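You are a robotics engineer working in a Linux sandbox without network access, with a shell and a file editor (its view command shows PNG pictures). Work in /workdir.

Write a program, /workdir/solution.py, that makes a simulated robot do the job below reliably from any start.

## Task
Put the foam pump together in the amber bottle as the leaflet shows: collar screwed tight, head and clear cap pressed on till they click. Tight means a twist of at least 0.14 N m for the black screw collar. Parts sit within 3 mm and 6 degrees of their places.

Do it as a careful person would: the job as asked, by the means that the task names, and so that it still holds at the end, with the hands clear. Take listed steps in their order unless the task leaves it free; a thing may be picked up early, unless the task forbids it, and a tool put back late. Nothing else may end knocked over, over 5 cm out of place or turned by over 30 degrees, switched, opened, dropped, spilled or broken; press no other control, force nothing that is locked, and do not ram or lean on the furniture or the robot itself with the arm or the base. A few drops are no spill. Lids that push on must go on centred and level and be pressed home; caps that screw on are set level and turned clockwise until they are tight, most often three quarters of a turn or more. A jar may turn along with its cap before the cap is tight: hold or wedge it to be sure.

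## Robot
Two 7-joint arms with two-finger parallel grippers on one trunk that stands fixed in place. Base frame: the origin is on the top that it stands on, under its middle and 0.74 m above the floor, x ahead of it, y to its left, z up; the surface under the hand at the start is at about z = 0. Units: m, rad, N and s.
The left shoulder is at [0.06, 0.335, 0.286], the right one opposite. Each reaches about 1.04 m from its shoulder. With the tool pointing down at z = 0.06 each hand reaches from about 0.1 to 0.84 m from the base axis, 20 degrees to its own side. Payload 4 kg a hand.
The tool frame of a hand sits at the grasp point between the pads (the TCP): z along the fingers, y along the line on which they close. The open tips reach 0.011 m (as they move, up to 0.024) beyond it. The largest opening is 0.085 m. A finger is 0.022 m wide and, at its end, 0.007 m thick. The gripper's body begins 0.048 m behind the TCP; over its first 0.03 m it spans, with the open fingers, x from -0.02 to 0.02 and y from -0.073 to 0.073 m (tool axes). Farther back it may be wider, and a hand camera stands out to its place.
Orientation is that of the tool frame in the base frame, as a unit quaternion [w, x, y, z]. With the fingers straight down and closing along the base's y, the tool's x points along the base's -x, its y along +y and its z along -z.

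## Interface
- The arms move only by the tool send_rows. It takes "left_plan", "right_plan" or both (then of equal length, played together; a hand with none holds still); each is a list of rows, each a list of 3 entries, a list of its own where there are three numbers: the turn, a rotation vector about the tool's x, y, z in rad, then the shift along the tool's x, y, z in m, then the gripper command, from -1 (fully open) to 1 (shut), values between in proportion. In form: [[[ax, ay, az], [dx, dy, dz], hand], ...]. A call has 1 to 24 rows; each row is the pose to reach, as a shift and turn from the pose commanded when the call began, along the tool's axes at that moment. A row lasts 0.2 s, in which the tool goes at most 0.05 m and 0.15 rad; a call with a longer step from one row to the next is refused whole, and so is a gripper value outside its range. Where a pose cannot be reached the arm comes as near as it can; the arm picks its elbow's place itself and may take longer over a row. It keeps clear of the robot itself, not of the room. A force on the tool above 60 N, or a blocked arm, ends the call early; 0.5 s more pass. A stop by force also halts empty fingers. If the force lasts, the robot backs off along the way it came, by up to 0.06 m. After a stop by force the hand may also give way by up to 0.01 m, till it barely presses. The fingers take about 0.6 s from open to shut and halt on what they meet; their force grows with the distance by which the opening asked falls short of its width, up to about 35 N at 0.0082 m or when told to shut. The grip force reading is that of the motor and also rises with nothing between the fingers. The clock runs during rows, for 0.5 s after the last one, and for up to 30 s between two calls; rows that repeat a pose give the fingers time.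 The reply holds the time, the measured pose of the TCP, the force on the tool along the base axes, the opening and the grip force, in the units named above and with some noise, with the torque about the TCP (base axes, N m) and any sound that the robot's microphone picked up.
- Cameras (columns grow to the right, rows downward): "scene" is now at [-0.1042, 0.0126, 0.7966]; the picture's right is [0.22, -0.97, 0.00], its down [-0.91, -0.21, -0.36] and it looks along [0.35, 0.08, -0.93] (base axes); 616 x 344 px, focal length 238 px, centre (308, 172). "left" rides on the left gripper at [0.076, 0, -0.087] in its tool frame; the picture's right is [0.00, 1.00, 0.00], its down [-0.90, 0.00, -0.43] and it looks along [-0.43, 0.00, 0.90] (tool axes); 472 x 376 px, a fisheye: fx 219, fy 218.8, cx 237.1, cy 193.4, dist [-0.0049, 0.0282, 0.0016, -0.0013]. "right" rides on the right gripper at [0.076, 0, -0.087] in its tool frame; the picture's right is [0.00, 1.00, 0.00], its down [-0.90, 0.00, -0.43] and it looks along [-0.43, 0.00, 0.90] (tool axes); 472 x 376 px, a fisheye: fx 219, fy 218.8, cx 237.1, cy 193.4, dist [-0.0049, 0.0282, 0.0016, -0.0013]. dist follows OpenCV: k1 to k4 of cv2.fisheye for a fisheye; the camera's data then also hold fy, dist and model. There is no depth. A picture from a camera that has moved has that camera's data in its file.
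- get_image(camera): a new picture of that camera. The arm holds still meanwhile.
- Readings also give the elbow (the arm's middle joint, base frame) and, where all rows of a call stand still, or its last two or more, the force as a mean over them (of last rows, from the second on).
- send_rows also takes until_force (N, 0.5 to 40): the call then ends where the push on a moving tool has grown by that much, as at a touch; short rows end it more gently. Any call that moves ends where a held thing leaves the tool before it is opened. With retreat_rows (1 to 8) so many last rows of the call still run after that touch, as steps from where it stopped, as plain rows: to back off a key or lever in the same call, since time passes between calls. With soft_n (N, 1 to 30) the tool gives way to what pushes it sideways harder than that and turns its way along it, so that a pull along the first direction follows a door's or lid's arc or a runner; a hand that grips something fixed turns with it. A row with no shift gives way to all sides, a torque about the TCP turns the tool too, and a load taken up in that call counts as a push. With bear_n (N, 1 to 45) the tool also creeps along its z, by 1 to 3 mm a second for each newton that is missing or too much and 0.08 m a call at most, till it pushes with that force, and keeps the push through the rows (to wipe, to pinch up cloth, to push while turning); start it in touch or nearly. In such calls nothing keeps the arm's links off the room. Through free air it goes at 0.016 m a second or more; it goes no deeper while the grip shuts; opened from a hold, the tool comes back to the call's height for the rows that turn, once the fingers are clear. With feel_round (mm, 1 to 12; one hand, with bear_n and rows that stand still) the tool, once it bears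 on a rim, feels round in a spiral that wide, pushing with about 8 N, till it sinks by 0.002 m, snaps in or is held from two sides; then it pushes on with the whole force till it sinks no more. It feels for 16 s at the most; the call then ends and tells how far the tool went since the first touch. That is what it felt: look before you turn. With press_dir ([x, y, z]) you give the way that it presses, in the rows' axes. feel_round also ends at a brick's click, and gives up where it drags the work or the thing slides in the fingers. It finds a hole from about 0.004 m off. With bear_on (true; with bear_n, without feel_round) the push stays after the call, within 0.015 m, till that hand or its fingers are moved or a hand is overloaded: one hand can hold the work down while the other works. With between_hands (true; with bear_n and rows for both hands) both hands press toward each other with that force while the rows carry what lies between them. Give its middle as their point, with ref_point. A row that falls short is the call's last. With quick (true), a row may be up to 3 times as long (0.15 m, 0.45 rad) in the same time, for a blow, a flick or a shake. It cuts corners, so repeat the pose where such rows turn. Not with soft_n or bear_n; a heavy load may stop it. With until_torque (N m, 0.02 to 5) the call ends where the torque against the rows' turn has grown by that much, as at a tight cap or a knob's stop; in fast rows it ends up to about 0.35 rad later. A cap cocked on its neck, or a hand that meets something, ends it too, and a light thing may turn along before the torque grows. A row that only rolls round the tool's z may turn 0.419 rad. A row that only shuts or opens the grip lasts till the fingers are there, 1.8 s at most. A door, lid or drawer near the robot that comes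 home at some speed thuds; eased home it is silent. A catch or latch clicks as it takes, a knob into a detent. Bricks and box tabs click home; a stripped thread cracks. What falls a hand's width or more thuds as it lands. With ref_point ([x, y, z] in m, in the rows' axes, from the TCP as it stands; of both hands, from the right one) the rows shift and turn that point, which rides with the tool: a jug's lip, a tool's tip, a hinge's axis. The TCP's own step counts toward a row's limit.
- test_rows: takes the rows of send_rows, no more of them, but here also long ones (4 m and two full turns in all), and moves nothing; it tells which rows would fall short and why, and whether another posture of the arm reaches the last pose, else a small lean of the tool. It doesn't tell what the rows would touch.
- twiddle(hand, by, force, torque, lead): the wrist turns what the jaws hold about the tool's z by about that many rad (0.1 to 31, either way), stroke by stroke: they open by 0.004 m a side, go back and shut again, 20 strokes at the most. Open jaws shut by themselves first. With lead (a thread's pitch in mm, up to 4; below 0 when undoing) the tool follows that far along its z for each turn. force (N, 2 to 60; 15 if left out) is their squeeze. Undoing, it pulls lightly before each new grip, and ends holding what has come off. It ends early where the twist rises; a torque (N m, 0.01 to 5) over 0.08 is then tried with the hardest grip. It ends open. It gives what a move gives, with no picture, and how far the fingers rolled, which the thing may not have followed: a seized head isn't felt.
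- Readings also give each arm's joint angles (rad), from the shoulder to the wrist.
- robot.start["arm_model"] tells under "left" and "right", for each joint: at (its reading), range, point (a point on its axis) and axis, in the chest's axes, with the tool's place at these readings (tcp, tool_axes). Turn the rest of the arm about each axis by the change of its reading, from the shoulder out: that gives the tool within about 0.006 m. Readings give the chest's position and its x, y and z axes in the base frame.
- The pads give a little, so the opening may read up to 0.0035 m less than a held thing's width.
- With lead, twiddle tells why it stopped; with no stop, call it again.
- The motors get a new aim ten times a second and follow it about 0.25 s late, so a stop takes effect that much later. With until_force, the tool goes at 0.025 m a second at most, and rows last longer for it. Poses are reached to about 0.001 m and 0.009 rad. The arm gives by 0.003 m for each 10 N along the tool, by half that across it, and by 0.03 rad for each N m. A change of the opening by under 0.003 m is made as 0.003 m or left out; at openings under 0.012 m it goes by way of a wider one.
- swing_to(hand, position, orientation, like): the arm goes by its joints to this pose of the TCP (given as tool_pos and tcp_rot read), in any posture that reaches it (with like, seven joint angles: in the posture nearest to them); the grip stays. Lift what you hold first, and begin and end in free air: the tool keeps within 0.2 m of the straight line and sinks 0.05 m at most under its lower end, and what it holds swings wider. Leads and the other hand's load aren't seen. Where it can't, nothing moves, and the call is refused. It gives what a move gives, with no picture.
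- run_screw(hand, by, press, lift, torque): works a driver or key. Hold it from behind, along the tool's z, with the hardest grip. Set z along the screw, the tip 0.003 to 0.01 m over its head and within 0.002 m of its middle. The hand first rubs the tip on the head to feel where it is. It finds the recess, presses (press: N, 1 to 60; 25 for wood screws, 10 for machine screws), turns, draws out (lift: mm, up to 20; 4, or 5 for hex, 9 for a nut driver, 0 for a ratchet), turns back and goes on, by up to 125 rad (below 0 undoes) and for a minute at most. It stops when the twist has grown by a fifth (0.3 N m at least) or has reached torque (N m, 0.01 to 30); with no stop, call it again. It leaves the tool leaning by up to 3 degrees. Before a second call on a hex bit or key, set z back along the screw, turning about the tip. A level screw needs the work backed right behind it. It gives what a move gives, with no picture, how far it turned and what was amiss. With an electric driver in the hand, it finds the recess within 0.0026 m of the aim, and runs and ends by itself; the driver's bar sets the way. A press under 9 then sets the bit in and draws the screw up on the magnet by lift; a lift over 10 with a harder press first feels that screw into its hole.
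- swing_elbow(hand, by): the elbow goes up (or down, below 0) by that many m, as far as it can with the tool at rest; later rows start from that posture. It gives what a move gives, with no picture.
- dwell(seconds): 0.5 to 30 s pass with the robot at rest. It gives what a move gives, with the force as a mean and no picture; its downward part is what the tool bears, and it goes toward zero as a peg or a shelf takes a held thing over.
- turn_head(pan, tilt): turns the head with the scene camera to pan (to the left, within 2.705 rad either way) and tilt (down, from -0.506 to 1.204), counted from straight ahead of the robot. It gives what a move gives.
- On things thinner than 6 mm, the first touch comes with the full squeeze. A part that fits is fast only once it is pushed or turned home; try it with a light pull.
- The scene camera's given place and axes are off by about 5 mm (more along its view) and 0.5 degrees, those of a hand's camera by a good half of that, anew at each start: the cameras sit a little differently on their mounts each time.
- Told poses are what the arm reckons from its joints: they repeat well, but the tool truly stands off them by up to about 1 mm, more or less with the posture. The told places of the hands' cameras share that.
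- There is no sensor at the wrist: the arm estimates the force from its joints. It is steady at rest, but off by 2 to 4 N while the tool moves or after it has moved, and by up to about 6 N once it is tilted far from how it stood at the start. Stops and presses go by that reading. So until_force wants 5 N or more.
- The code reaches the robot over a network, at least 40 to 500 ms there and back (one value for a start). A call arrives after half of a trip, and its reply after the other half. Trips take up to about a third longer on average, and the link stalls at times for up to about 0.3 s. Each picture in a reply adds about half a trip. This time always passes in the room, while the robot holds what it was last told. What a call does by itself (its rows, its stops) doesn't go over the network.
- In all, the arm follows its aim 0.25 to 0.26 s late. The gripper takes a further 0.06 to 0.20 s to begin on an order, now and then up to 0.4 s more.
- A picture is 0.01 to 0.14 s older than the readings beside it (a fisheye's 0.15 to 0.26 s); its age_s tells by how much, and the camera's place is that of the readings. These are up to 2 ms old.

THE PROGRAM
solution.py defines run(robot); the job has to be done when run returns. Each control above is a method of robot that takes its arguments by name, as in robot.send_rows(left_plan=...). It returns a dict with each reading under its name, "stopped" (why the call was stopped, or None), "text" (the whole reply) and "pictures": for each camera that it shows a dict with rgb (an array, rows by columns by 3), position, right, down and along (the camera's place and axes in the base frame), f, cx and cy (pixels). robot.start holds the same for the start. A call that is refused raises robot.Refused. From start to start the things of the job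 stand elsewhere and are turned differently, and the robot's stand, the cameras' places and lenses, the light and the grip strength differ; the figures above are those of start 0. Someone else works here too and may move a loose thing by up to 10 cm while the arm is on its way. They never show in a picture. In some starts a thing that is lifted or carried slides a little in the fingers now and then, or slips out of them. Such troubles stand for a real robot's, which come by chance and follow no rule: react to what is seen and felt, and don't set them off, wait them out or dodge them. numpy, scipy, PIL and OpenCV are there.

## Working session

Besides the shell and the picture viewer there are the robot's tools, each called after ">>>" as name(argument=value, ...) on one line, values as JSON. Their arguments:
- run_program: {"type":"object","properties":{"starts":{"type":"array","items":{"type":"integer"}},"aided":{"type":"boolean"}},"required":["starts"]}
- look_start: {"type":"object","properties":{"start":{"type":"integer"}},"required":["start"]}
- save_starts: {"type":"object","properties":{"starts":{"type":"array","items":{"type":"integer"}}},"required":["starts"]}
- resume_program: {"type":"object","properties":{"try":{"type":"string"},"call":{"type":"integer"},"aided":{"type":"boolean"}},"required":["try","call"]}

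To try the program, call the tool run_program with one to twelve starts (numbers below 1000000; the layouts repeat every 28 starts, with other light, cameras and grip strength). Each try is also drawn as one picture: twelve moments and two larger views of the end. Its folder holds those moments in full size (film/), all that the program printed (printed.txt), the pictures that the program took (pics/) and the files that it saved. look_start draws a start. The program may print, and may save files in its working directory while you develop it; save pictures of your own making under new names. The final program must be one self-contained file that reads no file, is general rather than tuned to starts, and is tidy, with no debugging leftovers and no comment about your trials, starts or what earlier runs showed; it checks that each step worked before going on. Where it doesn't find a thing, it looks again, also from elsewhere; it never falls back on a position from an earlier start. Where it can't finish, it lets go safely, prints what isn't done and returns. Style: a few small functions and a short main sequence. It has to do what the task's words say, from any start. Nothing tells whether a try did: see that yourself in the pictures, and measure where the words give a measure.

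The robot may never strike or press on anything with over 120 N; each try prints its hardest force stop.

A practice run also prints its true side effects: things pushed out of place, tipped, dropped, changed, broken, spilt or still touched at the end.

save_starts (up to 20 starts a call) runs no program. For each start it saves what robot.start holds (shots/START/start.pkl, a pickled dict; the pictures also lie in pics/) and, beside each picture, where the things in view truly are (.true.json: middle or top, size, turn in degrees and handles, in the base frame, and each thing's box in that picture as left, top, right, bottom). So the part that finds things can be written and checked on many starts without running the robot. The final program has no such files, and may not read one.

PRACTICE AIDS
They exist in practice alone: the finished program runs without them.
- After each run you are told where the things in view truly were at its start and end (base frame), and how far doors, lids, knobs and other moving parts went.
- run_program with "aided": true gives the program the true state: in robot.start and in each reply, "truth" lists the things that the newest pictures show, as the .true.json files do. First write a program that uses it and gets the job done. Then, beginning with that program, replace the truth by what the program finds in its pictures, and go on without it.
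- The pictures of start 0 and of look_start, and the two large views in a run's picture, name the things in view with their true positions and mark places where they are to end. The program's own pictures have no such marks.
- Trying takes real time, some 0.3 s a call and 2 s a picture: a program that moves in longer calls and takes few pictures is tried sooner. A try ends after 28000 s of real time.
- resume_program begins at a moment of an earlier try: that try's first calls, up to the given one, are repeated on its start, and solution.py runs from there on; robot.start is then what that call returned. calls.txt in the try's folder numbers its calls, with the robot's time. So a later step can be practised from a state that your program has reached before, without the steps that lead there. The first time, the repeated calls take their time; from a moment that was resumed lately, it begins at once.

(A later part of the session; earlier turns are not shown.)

```bash
cd /workdir && cat src/f_bench*
```

```text
# ---------------------------------------------------------------- the two arms in the room

def best_of(options, count):
    """The cheapest of the first few options that exist; an option begins with its cost."""
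    return min(itertools.islice(filter(None, options), count), key=lambda option: option[0], default=None)


class Bench:
    """The arms, what is known of the room and the things, and moves that keep clear of them."""

    def __init__(self, robot):
        self.robot, self.arms = robot, [Arm(robot, "left"), Arm(robot, "right")]
        self.room, self.table = list(TABLE), None
        self.places, self.parking = {}, {}
        self.fitted = {}      # the parts in the bottle, with the heights of their feet

    def other(self, arm):
        return self.arms[arm is self.arms[0]]

    def clicks(self):
        return sum(arm.clicks for arm in self.arms)

    def stack(self):
        """The bottle and the parts put in so far, in the bottle's frame."""
        return BOTTLE.solids + SHOULDER + [solid for part, height in self.fitted.items() for solid in moved(pose(height * Z), part.solids)]

    def things(self, *without):
        shapes = {BOTTLE: self.stack(), LEAFLET: EASEL}
        return [solid for thing, place in self.places.items() if thing not in without for solid in moved(place, shapes.get(thing, thing.solids))]

    def solids(self, *without):
        return self.room + self.things(*without)

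    def reach(self, arm, tools, solids, other=None):
        """Cost and posture for the first of some tool poses, such that the rest follow from it by short moves."""
        first = q = arm.chain.postures(tools[0])
        if not len(first):
            return None
        other = self.parked_balls(self.other(arm)) if other is None else other
        bulk, room, slack = hand_balls(0.05), np.ones(len(q)), np.ones(len(q))
        for tool in tools:
            q, there = arm.chain.follow(q, tool)
            room = np.minimum(room, np.where(there, arm.clearance(q, solids, other, bulk[bulk[:, 3] > 0.02]), -1))
            slack = np.minimum(slack, arm.chain.slack(q))
            good = (room > 0.003) & (slack > 0.04)
            first, q, room, slack = first[good], q[good], room[good], slack[good]
            if not len(q):
                return None
        travel = norm((first - arm.q) * JOINT_WEIGHTS, axis=1)
        cost = 0.12 * travel + 25 * np.maximum(0, 0.04 - room) + 3 * np.maximum(0, 0.3 - slack) + 2 * np.maximum(0, 0.4 - np.abs(q[:, 5]))
        return cost.min(), first[cost.argmin()]

    def clearance(self, arm):
        solids, other, hand = self.solids(), self.other(arm).balls(), arm.hand()
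        return lambda q: arm.clearance(q, solids, other, hand)

    def way(self, arm, q, margins=(0.025, 0.018, 0.012, 0.008), rounds=60):
        return next(filter(None, (route(arm.chain, arm.q, q, self.clearance(arm), margin, rounds) for margin in margins)), [])

    def go(self, arm, q):
        """Swing an arm to a posture by a free way, found anew where the arm leaves the planned one."""
        target = arm.chain.forward(q[None])[0][0]
        for attempt in range(4):
            if attempt:
                side = arm.chain.within(arm.q + 0.25 * random.standard_normal((40, 7)))
                all(map(arm.swing, self.way(arm, side[self.clearance(arm)(side).argmax()], rounds=10)))
            all(map(arm.swing, self.way(arm, q)))
            if np.abs(arm.tool - target).max() < 0.02:
                return
        raise Trouble(f"no free way for the {arm.side} arm")

    def furnish(self, table):
        """Take the room from the table's outline: an edge far from the arms' bases stands at a wall with a shelf."""
        self.table, (frame, half) = block(table, [0.8, 1.22, 1]), (table, TOP.solids[0][1])
        for axis, sign in itertools.product((0, 1), (1, -1)):
            out = sign * frame[:3, axis]
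            edge, facing = frame[:3, 3] @ out + half[axis], turn(Z, np.arctan2(out[1], out[0]))
            self.room.append(block(facing @ pose([edge + 0.95, 0, 0]), [1, 6, 6]))
            if min(edge - base[:3, 3] @ out for base, _ in ARM_BASES) > 0.15:
                fixtures = block(facing @ pose([edge + 0.5, 0, 0]), [1, 6, 6]), block(facing @ pose([edge + 0.3, 0, 1.645]), [1, 6, 2])
                self.room += [solid for solid in fixtures if min(gap(arm.balls(), [solid]) for arm in self.arms) > -0.025]
        for arm in self.arms:
            if distance(arm.chain.points[3], self.room) < 0.08:
                (arm.chain.high if arm.q[1] < 0 else arm.chain.low)[1] = 0

    def choose_parking(self, arm):
        """A roomy, compact posture away from the work, and easy to get to from the way the arm stands."""
        q = arm.chain.within(arm.q + random.standard_normal((5000, 7)) * [0.9, 0.5, 0.8, 0.5, 0.5, 0.5, 0])
        tool, joints, _ = arm.chain.forward(q)
        balls = np.concatenate([link_balls(tool, joints), tool[:, None, :, 3] * [1, 1, 1, 0.05]], 1)
        span = norm(balls[..., :2] - arm.chain.points[0][:2], axis=2).max(1)
        fit = (span < 0.42) & (balls[..., 2].min(1) > 0.22) & (balls[..., 2].max(1) < 0.8) & (tool[:, 2, 3] < 0.6)
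        q, balls = q[fit], balls[fit]
        room = arm.clearance(q, self.solids(), self.other(arm).balls(), hand_balls(OPEN))
        work = (self.places[BOARD][:3, 3] + self.places[BOTTLE][:3, 3]) / 2
        away = np.minimum(distance(balls[..., :3], [rod(work, work + 0.6 * Z, 0)]), 0.5)
        merit = away.mean(1) + away[:, 4:].min(1) + 10 * np.minimum(room, 0.04) - 0.05 * norm(q - arm.q, axis=1)
        self.parking[arm] = next((own for own in q[np.argsort(-merit)[:30]] if self.way(arm, own, [0.02], 5)), arm.q)

    def parked_balls(self, arm):
        tool, joints, _ = arm.chain.forward(self.parking[arm][None])
        return np.vstack([link_balls(tool, joints)[0], carry(tool[0], hand_balls(OPEN))])

    def parked(self, arm):
        return np.abs(arm.q - self.parking[arm]).max() < 0.2

    def park(self, arm):
        if not self.parked(arm):
            self.go(arm, self.parking[arm])

    def send(self, arm, q):
        """Bring one arm to a posture with the other out of its way."""
        self.park(self.other(arm))
        self.go(arm, q)

    def plan_look(self, point, span, leans, arms, dislike, other=None):
        """Cost, arm and posture for a clear sight of a point; dislike puts a cost on the direction that it is seen from."""
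        solids, screens = self.solids(), [solid for solid in self.things() if norm((solid[0][:3, 3] - point)[:2]) > 0.02]

        def option(arm):
            frame = turn(Z, random.uniform(0, 7)) @ turn(Y, random.uniform(*leans)) @ turn(Z, random.uniform(0, 7))
            eye = point + span * frame[:3, 2]
            tool = pose(eye) @ frame @ TOOL_DOWN @ turn(Y, 0.15) @ pose(-CAMERA_PLACE)
            hand, sight = carry(tool, arm.hand()), [rod(eye, point + 0.05 * frame[:3, 2], 0.01)]
            clear = first_hit(eye, -frame[None, :3, 2], screens + MAST + ARM_BASES)[0] > span - 0.04 and gap(hand, solids + MAST + ARM_BASES) > 0.025
            found = clear and (other is None or min(apart(hand, other) - 0.03, gap(other, sight)) > 0) and self.reach(arm, [tool], solids, other)
            if found and gap(link_balls(*arm.chain.forward(found[1][None])[:2])[0], sight) > 0:
                return found[0] + dislike(frame[:3, 2]) + 0.5 * (not self.parked(self.other(arm))), arm, found[1]
        return best_of((option(arm) for _ in range(200) for arm in arms), 16)

    def plan_pick(self, arm, part, grasp):
        tool = self.places[part] @ grasp.tool
        return self.reach(arm, [approach(tool), tool, lifted(tool, self.lift(part))], self.solids(part))

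    def lift(self, part):
        """How far a part has to rise to come free of what it stands on or in."""
        balls, heights = carry(self.places[part], balls_of(part.solids)), np.arange(0.04, 0.14, 0.01)
        free = gap(carry(pose(np.outer(heights, Z)), balls), self.solids(part)) > 0.005
        return heights[np.argmax(free)]

    def plan_put(self, arm, part, grasp, count=24):
        """Cost, posture and the part's pose at its seat."""
        solids, hand = self.solids(part, BOTTLE), hand_balls(grasp.band.width + 0.008)
        rise = self.hover_height(part)

        def option(yaw):
            seat = lifted(self.places[BOTTLE], part.seat) @ turn(Z, yaw)
            tools = lifted(seat @ grasp.tool, np.array([rise, 0.0, 0.05]))
            found = gap(carry(tools, hand), solids + MAST + ARM_BASES).min() > 0.008 and self.reach(arm, tools, solids)
            return found and (*found, seat)
        return best_of(map(option, around(24)[np.arange(24) * 7 % 24]), count)

    def hover_height(self, part):
        """How far above its seat a part is well clear of the bottle and what sticks out of it."""
        return top_of(self.stack()) + 0.025 - part.seat

    def plan_direct(self, part):
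        """Cost, arm, grasp and posture for taking a part so that it can go straight into the bottle."""
        puts = {}

        def option(grasp, arm):
            pick, key = self.plan_pick(arm, part, grasp), (arm, *np.round(grasp.tool[2, :3], 2))
            if pick and key not in puts:
                puts[key] = self.plan_put(arm, part, grasp, 3)
            return pick and puts[key] and (grasp.cost + pick[0] + puts[key][0], arm, grasp, pick[1])
        choices = grasps(part, self.places[part], self.solids(part), self.stack())
        return best_of((option(grasp, arm) for grasp in choices for arm in self.arms), 8)

    def free_spots(self, part):
        """Free places on the table, best first: roomy, near the bottle and not too near an arm's base."""
        grid = np.stack(np.meshgrid(np.arange(0.1, 0.6, 0.025), np.arange(-0.6, 0.5, 0.025), [0.012]), -1).reshape(-1, 3)
        things = self.solids(part)[1:] + MAST + ARM_BASES
        room = np.minimum(distance(grid[:, None] + np.outer([0, 0.08], Z), things).min(1), -distance(grid, [self.table]))
        spans = np.array([norm((grid - arm.chain.points[0])[:, :2], axis=1) for arm in self.arms])
        cost = 20 * np.maximum(0, 0.11 - room) + norm(grid - self.places[BOTTLE][:3, 3], axis=1)
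        cost += 10 * np.maximum(0, np.abs(spans - 0.46) - 0.17).sum(0) + random.uniform(0, 0.1, len(grid))
        order = np.argsort(cost)
        return grid[order[room[order] > 0.05]][:5] * [1, 1, 0]

    def plan_set_down(self, arm, part, grasp, standing):
        """Cost, posture and the part's pose for setting it on the table, on its foot or else on its side."""
        solids = self.solids(part)
        hand = np.vstack([hand_points(grasp.band.width), hand_points(grasp.band.width + 0.012)])

        def option(spot, yaw, rest):
            place = pose(spot) @ turn(Z, yaw) @ rest
            tools = lifted(place @ grasp.tool, np.array([0.05, 0.001]))
            clear = gap(carry(tools, hand), solids + MAST + ARM_BASES).min() > 0.5 * MM
            found = clear and self.reach(arm, tools, solids)
            return found and (*found, place)
        roll = np.arctan2(grasp.tool[0, 1], grasp.tool[1, 1])
        rests = [np.eye(4)] if standing else [lying(part) @ turn(Z, roll + flip) for flip in (0, np.pi)]
        rests = [rest for rest in rests if (rest @ grasp.tool)[2, 2] < -0.2]
        return best_of(itertools.starmap(option, itertools.product(self.free_spots(part), around(12), rests)), 6)

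    def plan_shift(self, part, standing):
        """Cost, arm, grasp and posture for taking a part so that it can be set down in a better way."""
        puts = {}

        def option(grasp, arm):
            pick, key = self.plan_pick(arm, part, grasp), (arm, *np.round(grasp.tool[2], 3))
            if pick and key not in puts:
                puts[key] = self.plan_set_down(arm, part, grasp, standing)
            return pick and puts[key] and (grasp.cost + pick[0] + puts[key][0], arm, grasp, pick[1])
        choices = grasps(part, self.places[part], self.solids(part))
        return best_of((option(grasp, arm) for grasp in choices for arm in self.arms), 4)

    def plan_above(self, arm, height, other=None, count=12):
        """Cost, arm, posture and tool pose for working straight down on the bottle's axis."""
        solids = self.solids(BOTTLE)

        def option(yaw):
            tool = lifted(self.places[BOTTLE], height) @ turn(Z, yaw) @ TOOL_DOWN
            found = self.reach(arm, lifted(tool, np.array([0.04, -0.01])), solids, other)
            return found and (found[0], arm, found[1], tool)
        return best_of(map(option, around(12)[np.arange(12) * 5 % 12]), count)

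    def plan_hold(self, height):
        """Cost, arm, posture and tool pose for holding the bottle from the side so that the other arm can work above it."""
        solids = self.solids(BOTTLE)

        def option(arm, yaw, tilt):
            tool = lifted(self.places[BOTTLE], 0.036) @ turn(Z, yaw) @ turn(Y, tilt) @ TOOL_DOWN @ pose([0, 0, -0.006])
            way = np.array([approach(tool), tool])
            found = gap(carry(way, hand_balls(OPEN)), solids + MAST + ARM_BASES).min() > 0.004 and self.reach(arm, way, solids)
            return found and (found[0] + 3 * (1.4 - tilt), arm, found[1], tool)

        def shared(cost, arm, q, tool):
            tools, joints, _ = arm.chain.forward(arm.chain.follow(q[None], tool)[0])
            above = self.plan_above(self.other(arm), height, link_balls(tools, joints)[0], 4)
            return above and (cost + above[0], arm, q, tool)
        options = filter(None, itertools.starmap(option, itertools.product(self.arms, around(36), (1.4, 1.25))))
        return best_of(itertools.starmap(shared, sorted(options, key=lambda option: option[0])), 6)
```

```bash
cd /workdir && cat src/g_watch* src/h_task*
```

```text
# ---------------------------------------------------------------- keeping track of the things

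CONVINCING = {TOP: 0.3, LEAFLET: 0.3, BOARD: 0.08, HEAD: 0.06}
SEATED = {SEAL: 0.28, BARREL: 0.15, PISTON: 0.2, COLLAR: 0.12}


def convincing(thing, find):
    return find.quality > CONVINCING.get(thing, 0.1)


def calibrate(arm, picture):
    """Find how the hand's camera sits on its mount from where it sees the open fingers."""
    view = View(picture, np.zeros((0, 4))).within(arm.tool)
    pads = fit([Match(PADS, view, [])], np.eye(4), [0.003, 0.003, 0.003, 0, 0, 0.004], blurs=(BLURS[0], *BLURS))
    arm.camera_error = inv(view.frame) @ inv(pads.place) @ view.frame


def picture_of(bench, camera):
    return bench.robot.get_image(camera=camera)["pictures"][camera]


def view_of(bench, picture, arm=None, loaded=True):
    return View(picture, np.vstack([own.balls(loaded) for own in bench.arms]), arm.camera_error if arm else np.eye(4))


def glance(bench, arm):
    return view_of(bench, picture_of(bench, arm.side), arm)


def look(bench, point, span, count, views=(), leans=(0, 0.6)):
    """Views of a point from several sides, added to those at hand; an arm that holds something does the looking itself."""
    views = list(views)

    def alike(way):
        return 5 * sum(max(0, 0.55 - norm(unit(view.eye - point) - way)) for view in views)
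    for _ in range(count):
        plan = bench.plan_look(point, span, leans, [arm for arm in bench.arms if arm.part] or bench.arms, alike)
        if plan:
            bench.send(*plan[1:])
            views.append(glance(bench, plan[1]))
    require(views, "no hand can get a sight of the place")
    return views


def matches_of(bench, thing, views, place, screens=[]):
    """The thing as it would show among the others, at about this place or in the open."""
    others, shape = MAST[:3] + ARM_BASES + bench.things(thing) + screens, assembly(bench) if thing is BOTTLE else thing
    return [Match(shape, view, others, nearby(others, middle_of(thing, place), 0.04 * (thing is not BOARD))) for view in views]


def assembly(bench):
    """The bottle with what shows of the parts in it, as one thing."""
    frames = [(pose(height * Z), part) for part, height in bench.fitted.items() if part not in (SPRING, CAP)]
    return replace(BOTTLE, solids=BOTTLE.solids + [solid for frame, part in frames for solid in moved(frame, part.solids)],
                   holes=[hole for frame, part in frames[-1:] for hole in moved(frame, part.holes)])


def ground_of(bench):
    return moved(bench.table[0], TOP.solids) + (moved(bench.places[BOARD], BOARD.solids) if BOARD in bench.places else [])


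def station_of(bench, part):
    return bench.places[BOARD] @ pose(MM * np.array(STATIONS[part]))


def scan_room(bench):
    """Find the table, the leaflet, the board and roughly the bottle with the head's camera, and with more views where it takes them."""
    views = [view_of(bench, bench.robot.start["pictures"][arm.side], arm) for arm in bench.arms]
    places, others = {}, MAST[:3] + ARM_BASES
    for pans, tilt in (((-0.9, 0.9, 0), 1.2), ((-1.6, -0.45, 0.45), 1.0), ((-1.2, 1.3, 0), 0.8)):
        for pan in pans:
            bench.robot.turn_head(pan=pan, tilt=tilt)
            views.insert(0, view_of(bench, picture_of(bench, "scene")))
        for thing in (thing for thing in (TOP, LEAFLET, BOARD, BOTTLE) if thing not in places):
            matches = [Match(thing, view, others) for view in (views if thing is LEAFLET else views[:-2])]
            ground = moved(places[TOP], TOP.solids) if TOP in places else TABLE
            find = search(matches, 0.2 * X, 0.8, ground, count=2 if thing is TOP else 5, blurs=BLURS[:2])
            if convincing(thing, find):
                places[thing] = find.place
                others = others + moved(find.place, {TOP: [], LEAFLET: EASEL}.get(thing, thing.solids))
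        if len(places) == 4:
            bench.furnish(places.pop(TOP))
            bench.places = places
            return
    raise Trouble("the table, the leaflet, the board and the bottle are not all in sight")


def spot_board(bench, views, shift=0.003):
    """Refit the board, either way round, and seek it anew if it is not where it was; the parts on its stations go with it."""
    last = bench.places[BOARD]
    matches = matches_of(bench, BOARD, views, last)
    find = fit(matches, last, freedom(BOARD, shift, 3 * shift), blurs=(BLURS[0], *BLURS))
    if shift > 0.005 or not convincing(BOARD, find) and find.length > 300:
        start = find if convincing(BOARD, find) else search(matches, last[:3, 3], 0.15, TABLE)
        find = best_finds([fit(matches, start.place @ turn(Z, yaw), freedom(BOARD, 0.004, 0.01)) for yaw in (0, np.pi)], 1)[0]
    if convincing(BOARD, find) and find.length > 300:
        for thing, place in bench.places.items():
            if distance(middle_of(thing, place) * [1, 1, 0], moved(last, BOARD.solids)) < MM:
                bench.places[thing] = find.place @ inv(last) @ place


def spot(bench, thing, views, centre, radius):
    """Seek the bottle or a part in these views, on its station and on the ground within a circle; tell whether it is there."""
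    ground, station = ground_of(bench), station_of(bench, thing) if thing in PARTS else pose(Z)
    matches = matches_of(bench, thing, views, station)
    find = search(matches, centre, radius, ground, count=3)
    find.place = rested(thing, find.place, ground)
    home = fit(matches, station, freedom(BOARD, 0.7 * MM, 0), blurs=BLURS[1:], rounds=3)
    find = home if home.score > 0.85 * find.score else find
    if convincing(thing, find):
        bench.places[thing] = find.place
    return convincing(thing, find)


def survey(bench):
    """Find the board, the bottle and the parts from above, keeping clear of where they may stand."""
    board, known, tube = bench.places[BOARD], bench.room, MM * np.r_[STATIONS[BARREL][:2], 0]
    bench.room = known + [block(board, [0.6, 0.4, 0.14])] + moved(board, [rod(side * tube, side * tube + 0.135 * Z, 0.022) for side in (1, -1)])
    views = [view for x in (0.15, 0, -0.15) for view in look(bench, (board @ [x, 0, 0.03, 1])[:3], 0.27, 2)]
    bench.room = known
    spot_board(bench, views, 0.008)
    for thing in (BOTTLE, SEAL, GAUZE, COLLAR, PISTON, BARREL, HEAD, CAP, SPRING):
        spot(bench, thing, views, board[:3, 3], 0.35)


def locate(bench, thing):
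    """Find the bottle or a part where it was last seen, else from farther off all over the table."""
    centre = middle_of(thing, bench.places[thing] if thing in bench.places else station_of(bench, thing)) * [1, 1, 0]
    height = (0.09 if thing is BOTTLE else 0.03) * Z
    with suppress(Trouble):
        views = look(bench, centre + height, 0.2, 2)
        spot_board(bench, views)
        if spot(bench, thing, views, centre, 0.13):
            return
    for step in (0.1, 0.25):
        for point in centre + step * heading(around(4) + random.uniform(0, 2)):
            with suppress(Trouble):
                if distance(point, [bench.table]) < 0 and spot(bench, thing, look(bench, point, 0.3, 2), point, 0.2):
                    near = middle_of(thing, bench.places[thing]) * [1, 1, 0]
                    if spot(bench, thing, look(bench, near + height, 0.2, 2), near, 0.03):
                        return
    raise Trouble(f"the {thing.name} is nowhere to be seen")


def confirm(bench, thing, views, screens=[]):
    """Correct the place of a thing along the ground from fresh views, as far as they show it; it must not have gone."""
    place = bench.places[thing]
    find = triangulate(matches_of(bench, thing, views, place, screens), place, [0.002, 0.002, 0.001 if views[1:] else 0.0004])
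    if find.length > 60:
        require(convincing(thing, find), f"the {thing.name} is no longer where it was")
        line_up(views, find)
        level = (place - find.place)[2, 3]
        line_up(views, replace(find, misses=[-level * Z] * len(views)))
        bench.places[thing] = lifted(find.place, level)


def watch_hand(bench, arm):
    """Views of a part held over the bottle: by the hand that holds it, and by the other from the side if it can get there."""
    helper, point = bench.other(arm), (bench.places[BOTTLE] @ [0, 0, top_of(bench.stack()) + 0.02, 1])[:3]
    swept = np.vstack(carry(pose(np.outer([0, 0.5, 1], -bench.hover_height(arm.part) * Z)), arm.balls()))
    plan = bench.plan_look(point, 0.24, (0.9, 1.4), [helper], lambda way: 2 - 2 * abs(way @ arm.tool[:3, 1]), swept)
    if plan:
        with suppress(Trouble):
            bench.go(*plan[1:])
    return [view_of(bench, picture_of(bench, own.side), own, loaded=False) for own in (helper, arm)[not plan:]]


def check_hold(arm, views):
    """Correct how the part sits between the fingers, and line the views up on it."""
    matches, doubt = [Match(arm.part, view.within(arm.tool), [], fingers(arm.width)) for view in views], [0.001, 0.0003, 0.001]
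    find = triangulate(matches, inv(arm.grasp.tool), doubt)
    slid = best_finds([fit(matches, find.place, [0.004, 0, 0.004, 0, 0.12, 0], blurs=(BLURS[1], *BLURS[1:])) for _ in range(3)], 1)[0]
    slid = triangulate(matches, slid.place, doubt)
    if slid.score > 1.5 * find.score + 10:
        find = slid
    if convincing(arm.part, find):
        arm.grasp.tool = inv(find.place)
        line_up(views, find)
    for view in views:
        view.within(inv(arm.tool))


def spot_fitted(bench, part, views):
    """The best find of a part at the top of the stack, seated or cocked."""
    guess = lifted(bench.places[BOTTLE], bench.fitted[part])
    below = moved(bench.places[BOTTLE], bench.stack()[:-len(part.solids)])
    matches = [Match(part, view, MAST[:3] + ARM_BASES + bench.things(BOTTLE), below) for view in views]
    starts = [guess @ turn(Z, yaw) for yaw in around(8 if part is HEAD else 1)]
    finds = [fit(matches, start, [MM, MM, 0.002, 0.02, 0.02, 0.3 * (part is HEAD)], blurs=BLURS[1:]) for start in starts]
    if best_finds(finds, 1)[0].quality < 0.15:
        finds += [fit(matches, lifted(guess, rise), [0.003, 0.003, 0.004, 0.15, 0.15, 0.1], blurs=(BLURS[1], *BLURS[1:])) for rise in np.arange(0, 0.03, 0.004)]
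    return best_finds(finds, 1)[0]


def inspect(bench, part):
    """Make sure from two sides, in doubt from two more, that a part sits in the bottle; tell how far above its seat."""
    views, leans = [], (0.1, 0.35) if part is SPRING else (0.4, 0.9)
    for _ in range(2):
        views = look(bench, bench.places[BOTTLE][:3, 3] + (part.seat + part.height - 0.02) * Z, 0.18, 2, views, leans)
        confirm(bench, BOTTLE, views)
        find = spot_fitted(bench, part, views)
        top = (inv(bench.places[BOTTLE]) @ find.place @ [0, 0, part.height, 1])[:3] - (part.seat + part.height) * Z
        if part is SPRING or find.quality > SEATED.get(part, 0.08) and norm(top[:2]) < 0.004 and -0.005 < top[2] < part.proud + 0.004 and find.place[2, 2] > 0.98:
            return top[2]
    del bench.fitted[part]
    bench.places[part] = find.place if convincing(part, find) else bench.places[BOTTLE]
    raise Trouble("it is not in its place")


# ---------------------------------------------------------------- handling the parts

TOUCH = 6.0
TIGHT = 0.3
PECKS = np.vstack([np.zeros(3), 1.3 * MM * heading(around(6)), 2.6 * MM * heading(around(12))])


def arrive(bench, arm, q, thing, tool):
    """Bring an arm near a thing and look; the tool pose follows the thing to where it now shows."""
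    last = bench.places[thing]
    bench.go(arm, q)
    confirm(bench, thing, [glance(bench, arm)])
    return bench.places[thing] @ inv(last) @ tool


def pick(bench, part, arm, grasp, q):
    """Take a part and lift it free."""
    arm.grip(grasp.opening)
    bench.park(bench.other(arm))
    tool = arrive(bench, arm, q, part, bench.places[part] @ grasp.tool)
    arm.move(approach(tool))
    if part is SEAL and not arm.move(lifted(tool, -0.01), 0.003, TOUCH) and arm.tool[2, 3] < tool[2, 3] - MM:
        deeper = arm.aim[2, 3] + 0.7 * MM - tool[2, 3]      # just clear of what lies inside the ring
        tool, grasp.tool = lifted(tool, deeper), lifted(grasp.tool, deeper)
    arm.move(tool, 0.004, None if part is SEAL else TOUCH)
    arm.grasp = grasp
    if norm(arm.tool[:3, 3] - tool[:3, 3]) < 0.002:
        arm.grip(grasp.band.width - grasp.band.squeeze)
    if not (arm.holding() and arm.width < grasp.band.width + 0.003):
        arm.grip(grasp.opening)
        arm.move(approach(tool))
        raise Trouble("the fingers did not get hold of it")
    arm.move(lifted(arm.aim, bench.lift(part)), 0.008)
    arm.part = part
    del bench.places[part]


def let_go(arm):
    """Open the fingers and draw them back along themselves."""
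    arm.part = None
    arm.grip(arm.grasp.opening)
    arm.move(arm.aim @ pose(-0.045 * Z), 0.008)


def set_down(bench, arm, stances=(True, False)):
    """Put what the arm holds on a free place on the table, standing if it can, else lying."""
    plan = next(filter(None, (bench.plan_set_down(arm, arm.part, arm.grasp, standing) for standing in stances)), None)
    require(plan, "there is no way to set it down")
    bench.send(arm, plan[1])
    arm.move(lifted(plan[2] @ arm.grasp.tool, -MM), 0.003, TOUCH)
    bench.places[arm.part] = plan[2]
    let_go(arm)


def fetch(bench, part):
    """The arm that holds the part so that it can go in; a part that lies awkwardly is first set down in a better way."""
    for _ in range(3):
        if part not in bench.places or part is BARREL or bench.places[part][2, 3] < 0.08:
            locate(bench, part)
        plan = bench.plan_direct(part)
        if plan:
            pick(bench, part, *plan[1:])
            return plan[1]
        plan, standing = next(((plan, standing) for standing in (True, False) for plan in [bench.plan_shift(part, standing)] if plan), (None, None))
        require(plan, "neither hand can get at it")
        pick(bench, part, *plan[1:])
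        set_down(bench, plan[1], [standing])
    raise Trouble("it keeps lying awkwardly")


def feel_in(arm, tool, push):
    """Lower the held part till the tool is at this pose; where it is stopped short, lift it a little and try beside."""
    centre, least, peck, height = np.zeros(3), np.inf, 0, arm.aim[2, 3] - tool[2, 3]
    while peck < len(PECKS):
        aim = pose(centre + PECKS[peck]) @ tool
        arm.move(lifted(aim, height))
        arm.move(lifted(aim, -0.002), 0.003, push)
        short = arm.tool[2, 3] - tool[2, 3]
        if not arm.holding() or short < 0.0025:
            return arm.holding()
        if short < least - 0.002:
            centre, least, peck = centre + PECKS[peck], short, 0
        peck, height = peck + 1, short + 0.002
        arm.move(lifted(aim, height))
    return False


def turn_toward(frame, other):
    """The turn about its z that brings a frame nearest to another."""
    axes = frame[:3, :3].T @ other[:3, :3]
    return np.arctan2(axes[1, 0] - axes[0, 1], axes[0, 0] + axes[1, 1])


def put(bench, arm):
    """Carry the held part over the bottle, feel it into its place and let go."""
    part, plan = arm.part, bench.plan_put(arm, arm.part, arm.grasp)
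    require(plan, "the hand can't bring it to the bottle")
    bench.send(arm, plan[1])
    views = watch_hand(bench, arm)
    arm.move(arm.aim)
    require(arm.holding(), "it slipped out of the fingers")
    check_hold(arm, views)
    confirm(bench, BOTTLE, views, moved(arm.tool @ inv(arm.grasp.tool), part.solids))
    seat = lifted(bench.places[BOTTLE], part.seat) @ turn(Z, turn_toward(bench.places[BOTTLE], arm.aim @ inv(arm.grasp.tool)))
    above = release_height(part, arm.grasp.band.width, arm.grasp.tool, bench.stack(), 0)
    require(above < np.inf, "it has slid too far in the fingers")
    hover = lifted(seat @ arm.grasp.tool, bench.hover_height(part))
    arm.move(hover)
    if not feel_in(arm, lifted(seat @ arm.grasp.tool, part.proud + above), 12 if part is HEAD else TOUCH):
        arm.move(lifted(arm.aim, hover[2, 3] - arm.aim[2, 3]), 0.008)
        raise Trouble("it does not go in" if arm.holding() else "it slipped out of the fingers")
    if part is SEAL:      # sliding deeper frees the inner finger if the ring clings to it
        arm.grip(0.0135)
        arm.move(lifted(arm.tool, -0.015), 0.002, 30)
    let_go(arm)
    bench.fitted[part] = part.seat + part.proud


def screw_tight(bench):
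    """Hold the bottle with one hand and turn the collar with the other until it resists."""
    height = bench.fitted[COLLAR] + 0.009 + tip_reach(0.047)
    plan = bench.plan_hold(height)
    require(plan, "neither hand can hold the bottle")
    _, holder, q, tool = plan
    holder.grip(OPEN)
    bench.park(bench.other(holder))
    tool = arrive(bench, holder, q, BOTTLE, tool)
    holder.move(approach(tool))
    try:
        require(holder.move(tool, 0.004, TOUCH), "the hand met something on its way to the bottle")
        holder.grip(0.047)
        require(0.052 < holder.width < 0.06, "the fingers missed the bottle")
        twist_collar(bench, bench.plan_above(bench.other(holder), height, holder.balls()))
    finally:
        holder.grip(OPEN)
        holder.move(approach(tool), 0.008)


def twist_collar(bench, plan):
    require(plan, "the hand can't get above the collar")
    _, arm, q, tool = plan
    arm.grip(0.07)
    tool = arrive(bench, arm, q, BOTTLE, tool)
    arm.move(lifted(tool, 0.04))
    try:
        require(arm.move(tool, 0.004, TOUCH), "the hand met something on its way to the collar")
        for _ in range(3):
            arm.read(bench.robot.twiddle(hand=arm.side, by=20, force=20, torque=TIGHT, lead=3))
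            if arm.reply["stopped"]:
                break
        require("torque asked for" in str(arm.reply["stopped"]), "it does not get tight")
    finally:
        arm.grip(0.07)
        arm.move(lifted(arm.aim, 0.05), 0.008)


def press_home(bench, part):
    """Press on the top of a part with the closed fingers until it clicks."""
    plan = best_of((bench.plan_above(arm, part.seat + part.height + tip_reach(0)) for arm in bench.arms), 2)
    require(plan, "neither hand can get above it")
    _, arm, q, tool = plan
    arm.grip(0)
    bench.park(bench.other(arm))
    tool = arrive(bench, arm, q, BOTTLE, tool)
    for push in (25, 40):
        arm.move(lifted(tool, 0.012))
        arm.move(lifted(tool, -0.03), 0.0015, push)
        if bench.clicks() > (part is CAP):
            break
    rest = arm.tool[2, 3] - tool[2, 3]
    arm.move(lifted(tool, 0.04))
    require(abs(rest) < 0.004, "it does not go home")


def recover(bench):
    """Take stock after a trouble: forget a part that is no longer held and find the bottle again."""
    for arm in bench.arms:
        if arm.part and not arm.holding():
            bench.places[arm.part], arm.part = pose(arm.tool[:3, 3] * [1, 1, 0]), None
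    locate(bench, BOTTLE)


def add(bench, part):
    """Get one part into its place and make it fast, starting over where a step fails."""
    for attempt in range(8):
        try:
            if attempt:
                recover(bench)
            if part not in bench.fitted:
                put(bench, next((arm for arm in bench.arms if arm.part), None) or fetch(bench, part))
            inspect(bench, part)
            if part.proud:
                screw_tight(bench) if part is COLLAR else press_home(bench, part)
                bench.fitted[part] = part.seat
                require(inspect(bench, part) < 0.003, "it is not home")
            return
        except Trouble as trouble:
            print(f"{part.name}: {trouble}")
    raise Trouble(f"gave up on the {part.name}")


def withdraw(bench):
    """Let go of everything and take both hands away."""
    for arm in bench.arms:
        with suppress(Trouble):
            if arm.part:
                set_down(bench, arm)
        with suppress(Trouble):
            if arm in bench.parking:
                bench.park(arm)


def run(robot):
    bench, missing = Bench(robot), list(PARTS)
    try:
        for arm in bench.arms:
            calibrate(arm, robot.start["pictures"][arm.side])
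        scan_room(bench)
        for arm in bench.arms:
            bench.choose_parking(arm)
        survey(bench)
        while missing:
            add(bench, missing[0])
            del missing[0]
    except Trouble as trouble:
        print(trouble)
    withdraw(bench)
    print("Not done: " + ", ".join(part.name for part in missing) if missing else "The pump is put together.")
```

```bash
cd /workdir && cat dev/hook.py dev/aid.py dev/build.sh dev/show.sh dev/rep.py dev/sub.py
```

```text
# ---- dev hook: logs beliefs against the truth and keeps replayable records
import pickle, time, traceback, os, zlib
np.set_printoptions(precision=3, suppress=True, linewidth=200)
LOG, RECORDS, TRUTH, STATE = [], [], {}, dict(call=0, t=0., depth=0, bench=None)
SHORT = {t.name: k for k, t in dict(seal=SEAL, barrel=BARREL, spring=SPRING, piston=PISTON, collar=COLLAR, gauze=GAUZE, head=HEAD, cap=CAP, bottle=BOTTLE, board=BOARD, leaflet=LEAFLET).items()}
def log(*a):
    LOG.append('%4d %5.0f ' % (STATE['call'], STATE['t']) + ' ' * STATE['depth'] + ' '.join(map(str, a)))
    with open('log.txt', 'a') as f: f.write(LOG[-1] + '\n')
def mm(v): return '[' + ' '.join('%.1f' % (1000 * x) for x in np.ravel(v)) + ']'
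class Spy:
    def __init__(s, robot): s.r, s.start, s.Refused = robot, robot.start, robot.Refused; s.note(robot.start)
    def note(s, rep):
        STATE['t'] = rep.get('t', STATE['t'])
        for t in rep.get('truth') or []:
            if t['name'] in NAMES and t['centre'][2] < 0.9:
                old = TRUTH.get(t['name']); TRUTH[t['name']] = t
                b = STATE['bench']; held = b and any(a.part is NAMES[t['name']] or norm(a.tool[:3, 3] - t['centre']) < .08 and a.holding() for a in b.arms)
                if old and not held and norm(np.subtract(old['centre'], t['centre'])) > 0.0025: log('  TRUTH moved', SHORT[t['name']], old['centre'], '->', t['centre'], 'tilt', t['tilt'])
    def __getattr__(s, name):
        def call(**k):
            try: rep = getattr(s.r, name)(**k)
            except s.r.Refused as e: STATE['call'] += 1; log('  refused', name, str(e)[:100]); raise
            STATE['call'] += 1; s.note(rep)
            if rep.get('stopped') and 'until_force' not in k or rep.get('stopped') and 'changed by' not in rep['stopped']: log('  STOP', name, rep['stopped'][:200])
            for a in STATE['bench'].arms if STATE['bench'] and 'left_tool_pos' in rep else []:
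                t = a.part and next((t for t in rep.get('truth') or [] if t['name'] == a.part.name), None)
                if t:
                    rot = Rotation.from_quat(np.roll(rep[a.side + '_tcp_rot'], -1)).as_matrix()
                    now = np.r_[(np.array(t['centre']) - rep[a.side + '_tool_pos']) @ rot]
                    if STATE.get('hold') and STATE['hold'][0] is a.grasp and norm(now - STATE['hold'][1]) > .0022:
                        log('  SLID', SHORT[a.part.name], mm(now - STATE['hold'][1]), 'up in tool', rot[2], 'tilt', t['tilt'], 'w', rep[a.side + '_grip_width'], 'in', name); STATE['hold'] = None
                    if not STATE.get('hold') or STATE['hold'][0] is not a.grasp: STATE['hold'] = (a.grasp, now)
            if rep.get('heard'): log('  heard', rep['heard'])
            if name == 'twiddle': log('  twiddle', {a: b for a, b in rep.items() if not a.startswith(('left', 'right', 'chest', 'head', 'text', 'pictures', 'truth'))}, rep[k['hand'] + '_tool_pos'], '|', [l for l in rep['text'].split('\n') if not l.startswith(('left', 'right', 'chest', 'head', 't:'))])
            return rep
        return call
def off(thing, place):
    t = TRUTH.get(thing.name)
    if not t or place is None: return '?'
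    if thing is BOARD: return mm((place[:3, 3] - t['centre'])[:2])
    mid = (place @ [0.0035 * (thing is HEAD), 0, thing.height / 2, 1])[:3]
    return mm(mid - t['centre']) + ' tilt %.0f/%d' % (np.degrees(np.arccos(np.clip(place[2, 2], -1, 1))), t['tilt'])
_view_init = View.__init__
def view_init(s, picture, balls, error=np.eye(4)): _view_init(s, picture, balls, error); s.raw = (picture, balls, error)
View.__init__ = view_init
PICS = {}
def packed(a):
    if isinstance(a, View): return ('view', packed(a.raw[0]), *a.raw[1:], a.frame.copy())
    if isinstance(a, dict) and 'rgb' in a:
        PICS.setdefault(id(a), (a, len(PICS))); return ('pic', PICS[id(a)][1])
    if isinstance(a, Thing): return ('thing', a.name)
    if isinstance(a, Arm): return ('arm', a.side)
    if isinstance(a, Bench): return ('bench', snapshot(a))
    if isinstance(a, Grasp): return ('grasp', dict(vars(a), band=vars(a.band)))
    if isinstance(a, list): return ('list', [packed(x) for x in a])
    return ('raw', a)
def snapshot(b):
    out = {k: v for k, v in vars(b).items() if k not in ('robot', 'arms', 'places', 'fitted', 'parking')}
    out.update(room=list(b.room), places={k.name: v for k, v in b.places.items()}, fitted={k.name: v for k, v in b.fitted.items()}, parking={a.side: q for a, q in b.parking.items()},
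        arms=[dict({k: v for k, v in vars(a).items() if k not in ('robot', 'chain', 'reply')}, part=a.part and a.part.name, grasp=a.grasp and dict(vars(a.grasp), band=vars(a.grasp.band)), low=a.chain.low.copy(), high=a.chain.high.copy()) for a in b.arms])
    return out
FINDS = []
_convincing = convincing
def convincing(thing, find):
    if not FINDS or FINDS[-1] is not find: FINDS.append(find)
    return _convincing(thing, find)
def traced(name, after=None, keep=False, before=None):
    fn = globals()[name]
    def wrapper(*a, **k):
        if isinstance(a[0], Bench): STATE['bench'] = a[0]
        names = ' '.join(SHORT[x.name] if isinstance(x, Thing) else x.side if isinstance(x, Arm) else '' for x in a).strip()
        if keep: RECORDS.append(dict(fn=name, call=STATE['call'], args=[packed(x) for x in (a if isinstance(a[0], Bench) else (STATE['bench'], *a))], kw=k, truth=dict(TRUTH)))
        if not after: log(name, names, before(*a) if before else '')
        STATE['depth'] += 1; t0 = time.process_time(); n = len(FINDS); res = 'RAISED'
        try: res = fn(*a, **k); return res
        except Trouble as e:
            if not getattr(e, 'logged', 0): log('TROUBLE', e); e.logged = 1
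            raise
        finally:
            STATE['depth'] -= 1
            if after: log(name, names, '->', res if not isinstance(res, (np.ndarray, Find, list)) else '', ' '.join('q%.2f/%d' % (f.quality, f.length) for f in FINDS[n:]), after(*a), 'cpu %.1f' % (time.process_time() - t0))
    globals()[name] = wrapper
def grasp_text(b, part, arm, g, q):
    T = b.places[part] @ g.tool
    return 'g%.1f tilt%4.0f vert%3.0f h%3.0f op%2.0f' % (g.cost, np.degrees(np.arctan2(-g.tool[2, 0], -g.tool[2, 2])), np.degrees(np.arccos(min(1, -T[2, 2]))), 1000 * (g.tool @ [0, 0, tip_reach(g.band.width) - .01, 1])[2], 1000 * (g.opening - g.band.width) / 2)
for _n in ('survey', 'locate', 'set_down', 'put', 'inspect', 'screw_tight', 'twist_collar', 'press_home', 'recover', 'withdraw'): traced(_n)
traced('add', keep=True)
traced('watch_hand', lambda b, a: 'parked' if b.parked(b.other(a)) else '')
traced('pick', before=grasp_text)
traced('scan_room', lambda b: ' '.join(off(t, b.places.get(t)) for t in (BOTTLE, BOARD)))
traced('spot_board', lambda b, *a: off(BOARD, b.places[BOARD]) + ' yaw %.1f' % np.degrees(np.arctan2(*b.places[BOARD][1::-1, 0])), True)
traced('spot', lambda b, t, *a: off(t, b.places.get(t)), True)
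traced('confirm', lambda b, t, *a: off(t, b.places.get(t)), True)
traced('check_hold', lambda arm, *a: off(arm.part, arm.tool @ inv(arm.grasp.tool)), True)
def fitted_text(b, t, *a):
    f = FOUND[-1]; return 'q%.2f/%d ' % (f.quality, f.length) + off(t, f.place) + ' true %s' % (TRUTH.get(t.name) or {}).get('centre')
FOUND = []
_spot_fitted = spot_fitted
def spot_fitted(*a): FOUND.append(_spot_fitted(*a)); return FOUND[-1]
traced('spot_fitted', fitted_text, True)
_move = Arm.move
def move(s, target, step=0.02, touch=None, **k):
    ok = _move(s, target, step, touch, **k)
    if touch or not ok: log('  move', s.side, 'touch', touch, ok, 'at', mm(s.tool[:3, 3]), 'short', mm(s.tool[:3, 3] - target[:3, 3]), 'F', s.force, 'w', mm(s.width))
    return ok
Arm.move = move
_grip = Arm.grip
def grip(s, opening): _grip(s, opening); log('  grip', s.side, mm(opening), '->', mm(s.width), 'gf', s.reply[s.side + '_grasp_force'], 'F', s.force)
Arm.grip = grip
def logged_swing(self, q, halvings=3):
    q0 = self.q
    try: ok = _swing(self, q, halvings)
    except Trouble:
        log('STOPPED swing', self.side, q0, q, self.chain.forward(np.array([q0, q]))[0][:, :3, 3]); raise
    if halvings == 3 and not ok: log('  swing astray', self.side, q0, q, 'got', self.q)
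    return ok
Arm.swing = logged_swing
_run = run
def run(robot):
    try: _run(Spy(robot))
    except Exception: log(traceback.format_exc()); print(traceback.format_exc()[-700:])
    log('END cpu %.0f' % time.process_time())
    print('calls', STATE['call'], 't', STATE['t'], 'cpu %.0f' % time.process_time())
    pics = [dict(p, rgb=cv2.imencode('.png', np.asarray(p['rgb']))[1]) for p, _ in PICS.values()]
    pickle.dump(dict(records=RECORDS, pics=pics, start={k: v for k, v in robot.start.items() if k != 'pictures'}), open('records.pkl', 'wb'))

# ---- dev aids
NAMES = {t.name: t for t in PARTS + [BOTTLE, BOARD, LEAFLET]}
def true_pose(t, head=None):
    thing = NAMES[t['name']]; c = np.array(t['centre']); yaw = np.radians(t['yaw']); tilt = np.radians(t['tilt'])
    if thing in (BOARD, LEAFLET, BOTTLE): return pose(c * [1, 1, 0]) @ turn(Z, yaw)
    if t['tilt'] < 3: F = turn(Z, yaw)
    elif t['tilt'] > 170: F = turn(Z, yaw) @ turn(X, np.pi)
    elif thing is HEAD:
        h = yaw - np.pi / 2 if head is None else head
        F = turn(Z, h) @ turn(Y, tilt) @ turn(Z, np.sign(np.sin(yaw - h)) * np.radians(66))
    else: F = turn(Z, 0. if head is None else head) @ turn(Y, tilt)
    return pose(c) @ F @ pose(-thing.height / 2 * Z)
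def true_room(bench, board):
    B = abs(board[1, 0]) < 0.9
    bench.furnish(turn(Z, np.pi / 4) @ pose([0.126, -0.211, 0]) if B else pose([0.336, 0.2, 0]))
def true_bench(robot, truth, heads={}):
    bench = Bench(robot)
    for t in truth:
        if t['centre'][2] < 0.5 and t['name'] in NAMES: bench.places[NAMES[t['name']]] = true_pose(t, heads.get(t['name']))
    if BOARD not in bench.places:
        s, g = bench.places[SEAL], bench.places[SPRING]
        bench.places[BOARD] = pose((s @ [0.105, 0.04, 0, 1])[:3] * [1, 1, 0], s[:3, :3])
    for part in (SEAL, SPRING, GAUZE):
        bench.places.setdefault(part, bench.places[BOARD] @ pose(MM * np.array(STATIONS[part])))
    true_room(bench, bench.places[BOARD])
    for arm in bench.arms: bench.choose_parking(arm)
    return bench
def said(rep):
    extra = {k: v for k, v in rep.items() if not k.startswith(('left', 'right', 'chest', 'head', 'text', 'pictures', 'truth', 'stopped')) and k != 't'}
    lines = [l for l in rep['text'].split('\n') if not l.startswith(('left', 'right', 'chest', 'head', 't:', 'stopped'))]
    if extra or lines: print('   TEXT:', ' | '.join(lines), extra)
_swing = Arm.swing
def logged_swing(self, q, halvings=3):
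    q0 = self.q
    try: ok = _swing(self, q, halvings)
    except Trouble:
        tl = self.chain.forward(np.array([q0, q]))[0]
        print('STOPPED swing', self.side, np.round(q0, 2), np.round(q, 2), np.round(tl[:, :3, 3], 3)); raise
    if halvings == 3 and (not ok or VERBOSE): print('swing', ok, self.side, np.round(q0, 2).tolist(), np.round(q, 2).tolist(), 'got', np.round(self.q, 2).tolist(), np.round(self.tool[:3, 3], 3), self.reply['t'])
    return ok
Arm.swing = logged_swing
VERBOSE = False
#!/bin/bash
# usage: dev/build.sh [extra files appended]
cd /workdir && cat src/[a-z]_*.py "$@" > solution.py
#!/bin/bash
# dev/show.sh run from to : compact log
awk -v a=${2:-0} -v b=${3:-9999} '$1>=a && $1<=b' /workdir/runs/$1/log.txt | grep -v "spot_board\| let_go\| locate \| inspect " | sed -E 's/ cpu [0-9.]+//; s/-> None//; s/^ *([0-9]+) +[0-9]+ /\1/; s/ +/ /g; s/F \[[^]]* ([-0-9.]+) ?\]/Fz \1/' | cut -c1-${4:-150}
"""Replay of records: load(run) -> list of records; args(rec) rebuilds bench and views with the current sources."""
import sys, pickle, time, glob, os
exec(''.join(open(f).read() for f in sorted(glob.glob('/workdir/src/[a-z]_*.py'))) + open('/workdir/dev/aid.py').read())
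np.set_printoptions(precision=3, suppress=True, linewidth=170)
SHORT = {t.name: k for k, t in dict(seal=SEAL, barrel=BARREL, spring=SPRING, piston=PISTON, collar=COLLAR, gauze=GAUZE, head=HEAD, cap=CAP, bottle=BOTTLE, board=BOARD, leaflet=LEAFLET).items()}
class R: pass
def mm(v): return '[' + ' '.join('%.1f' % (1000 * x) for x in np.ravel(v)) + ']'
def grasp_of(d): return Grasp(d['tool'], Band(**d['band']) if 'band' in d else Band(0, 0, d['width']), d['opening'], d['cost'])
class Run:
    def __init__(s, name):
        s.dir = name if os.path.isdir(name) else glob.glob(f'/workdir/runs/{name}')[0]; s.name = os.path.basename(s.dir)
        d = pickle.load(open(s.dir + '/records.pkl', 'rb')); s.records, s.pics, s.start = d['records'], d['pics'], d['start']
    def pic(s, i): return dict(s.pics[i], rgb=cv2.imdecode(s.pics[i]['rgb'], 1))
    def bench(s, snap):
        r = R(); r.start = s.start; b = Bench(r)
        for k, v in snap.items():
            if k not in ('places', 'fitted', 'parking', 'arms'): setattr(b, k, v)
        b.places = {NAMES[k]: v for k, v in snap['places'].items()}; b.fitted = {NAMES[k]: v for k, v in snap['fitted'].items()}
        b.parking = {a: snap['parking'][a.side] for a in b.arms if a.side in snap['parking']}
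        for a, d in zip(b.arms, snap['arms']):
            d = dict(d); a.chain.low, a.chain.high = d.pop('low'), d.pop('high'); vars(a).update(d)
            a.part = NAMES.get(a.part); a.grasp = a.grasp and grasp_of(a.grasp)
        return b
    def args(s, rec):
        box = []
        def un(a):
            k = a[0]
            if k == 'view':
                p = un(a[1]); v = View(p, *a[2:4]); v.rgb = p['rgb']; v.frame = a[4] if len(a) > 4 else v.frame; return v
            if k == 'pic': return s.pic(a[1])
            if k == 'thing': return NAMES[a[1]]
            if k == 'arm': return box[0].arms[a[1] == 'right']
            if k == 'bench': box.append(s.bench(a[1])); return box[0]
            if k == 'grasp': return grasp_of(a[1])
            if k == 'list': return [un(x) for x in a[1]]
            return a[1]
        return [un(a) for a in rec['args']]
    def of(s, fn, thing=None):
        return [r for r in s.records if r['fn'] == fn and (thing is None or subject(r) is thing)]
    def at(s, call, fn=None): return next(r for r in s.records if r['call'] == call and fn in (None, r['fn']))
def subject(rec):
    for a in rec['args']:
        if a[0] == 'thing': return NAMES[a[1]]
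    return next((NAMES[a['part']] for a in rec['args'][0][1]['arms'] if a['part']), None)
def off(thing, place, truth):
    t = truth.get(thing.name)
    if not t or place is None: return '?'
    mid = (place @ [0.0035 * (thing is HEAD), 0, thing.height / 2, 1])[:3]
    return mm(mid - t['centre']) + ' tilt %.0f/%d' % (np.degrees(np.arccos(np.clip(place[2, 2], -1, 1))), t['tilt'])
def overlay(view, items, centre=None, half=50, scale=3, rgb=None):
    rgb = view.rgb if rgb is None else rgb
    if centre is None: x0, y0, w, h = 0, 0, rgb.shape[1], rgb.shape[0]
    else: u = view.pixels(np.array([centre]))[0]; x0, y0, w, h = int(u[0]) - half, int(u[1]) - half, 2 * half, 2 * half
    im = cv2.warpAffine(np.ascontiguousarray(rgb[:, :, ::-1]), np.array([[scale, 0, -x0 * scale], [0, scale, -y0 * scale]], float), (int(w * scale), int(h * scale)), flags=cv2.INTER_CUBIC)
    im = (255 * (im / 255.) ** .8).astype(np.uint8)
    for k, (thing, place) in enumerate(items):
        pts = Match(thing, view, []).outline(place, 0.)[0]
        if not len(pts): continue
        a, b = np.split(view.pixels(pts, place), 2)
        for u in ((a + b) / 2 - [x0, y0]) * scale: cv2.circle(im, (int(u[0] * 16), int(u[1] * 16)), 10, [(0, 255, 0), (255, 0, 255), (0, 255, 255)][k % 3], -1, cv2.LINE_AA, 4)
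    return im
def sheet(ims, cols, out='/tmp/m.png'):
    ims = ims + [0 * ims[0]] * (-len(ims) % cols); cv2.imwrite(out, np.vstack([np.hstack(ims[k:k + cols]) for k in range(0, len(ims), cols)]))
def label(im, s): cv2.putText(im, s, (3, 13), 0, 0.45, (0, 255, 255), 1); return im
def sub(p,a,b,c=1):
    p='/workdir/'+p; s=open(p).read(); assert a in s,(p,a); open(p,'w').write(s.replace(a,b,c))
def between(p,a,b,new):
    p='/workdir/'+p; s=open(p).read(); i=s.index(a); j=s.index(b,i+1) if b else len(s); open(p,'w').write(s[:i]+new+s[j:])
```

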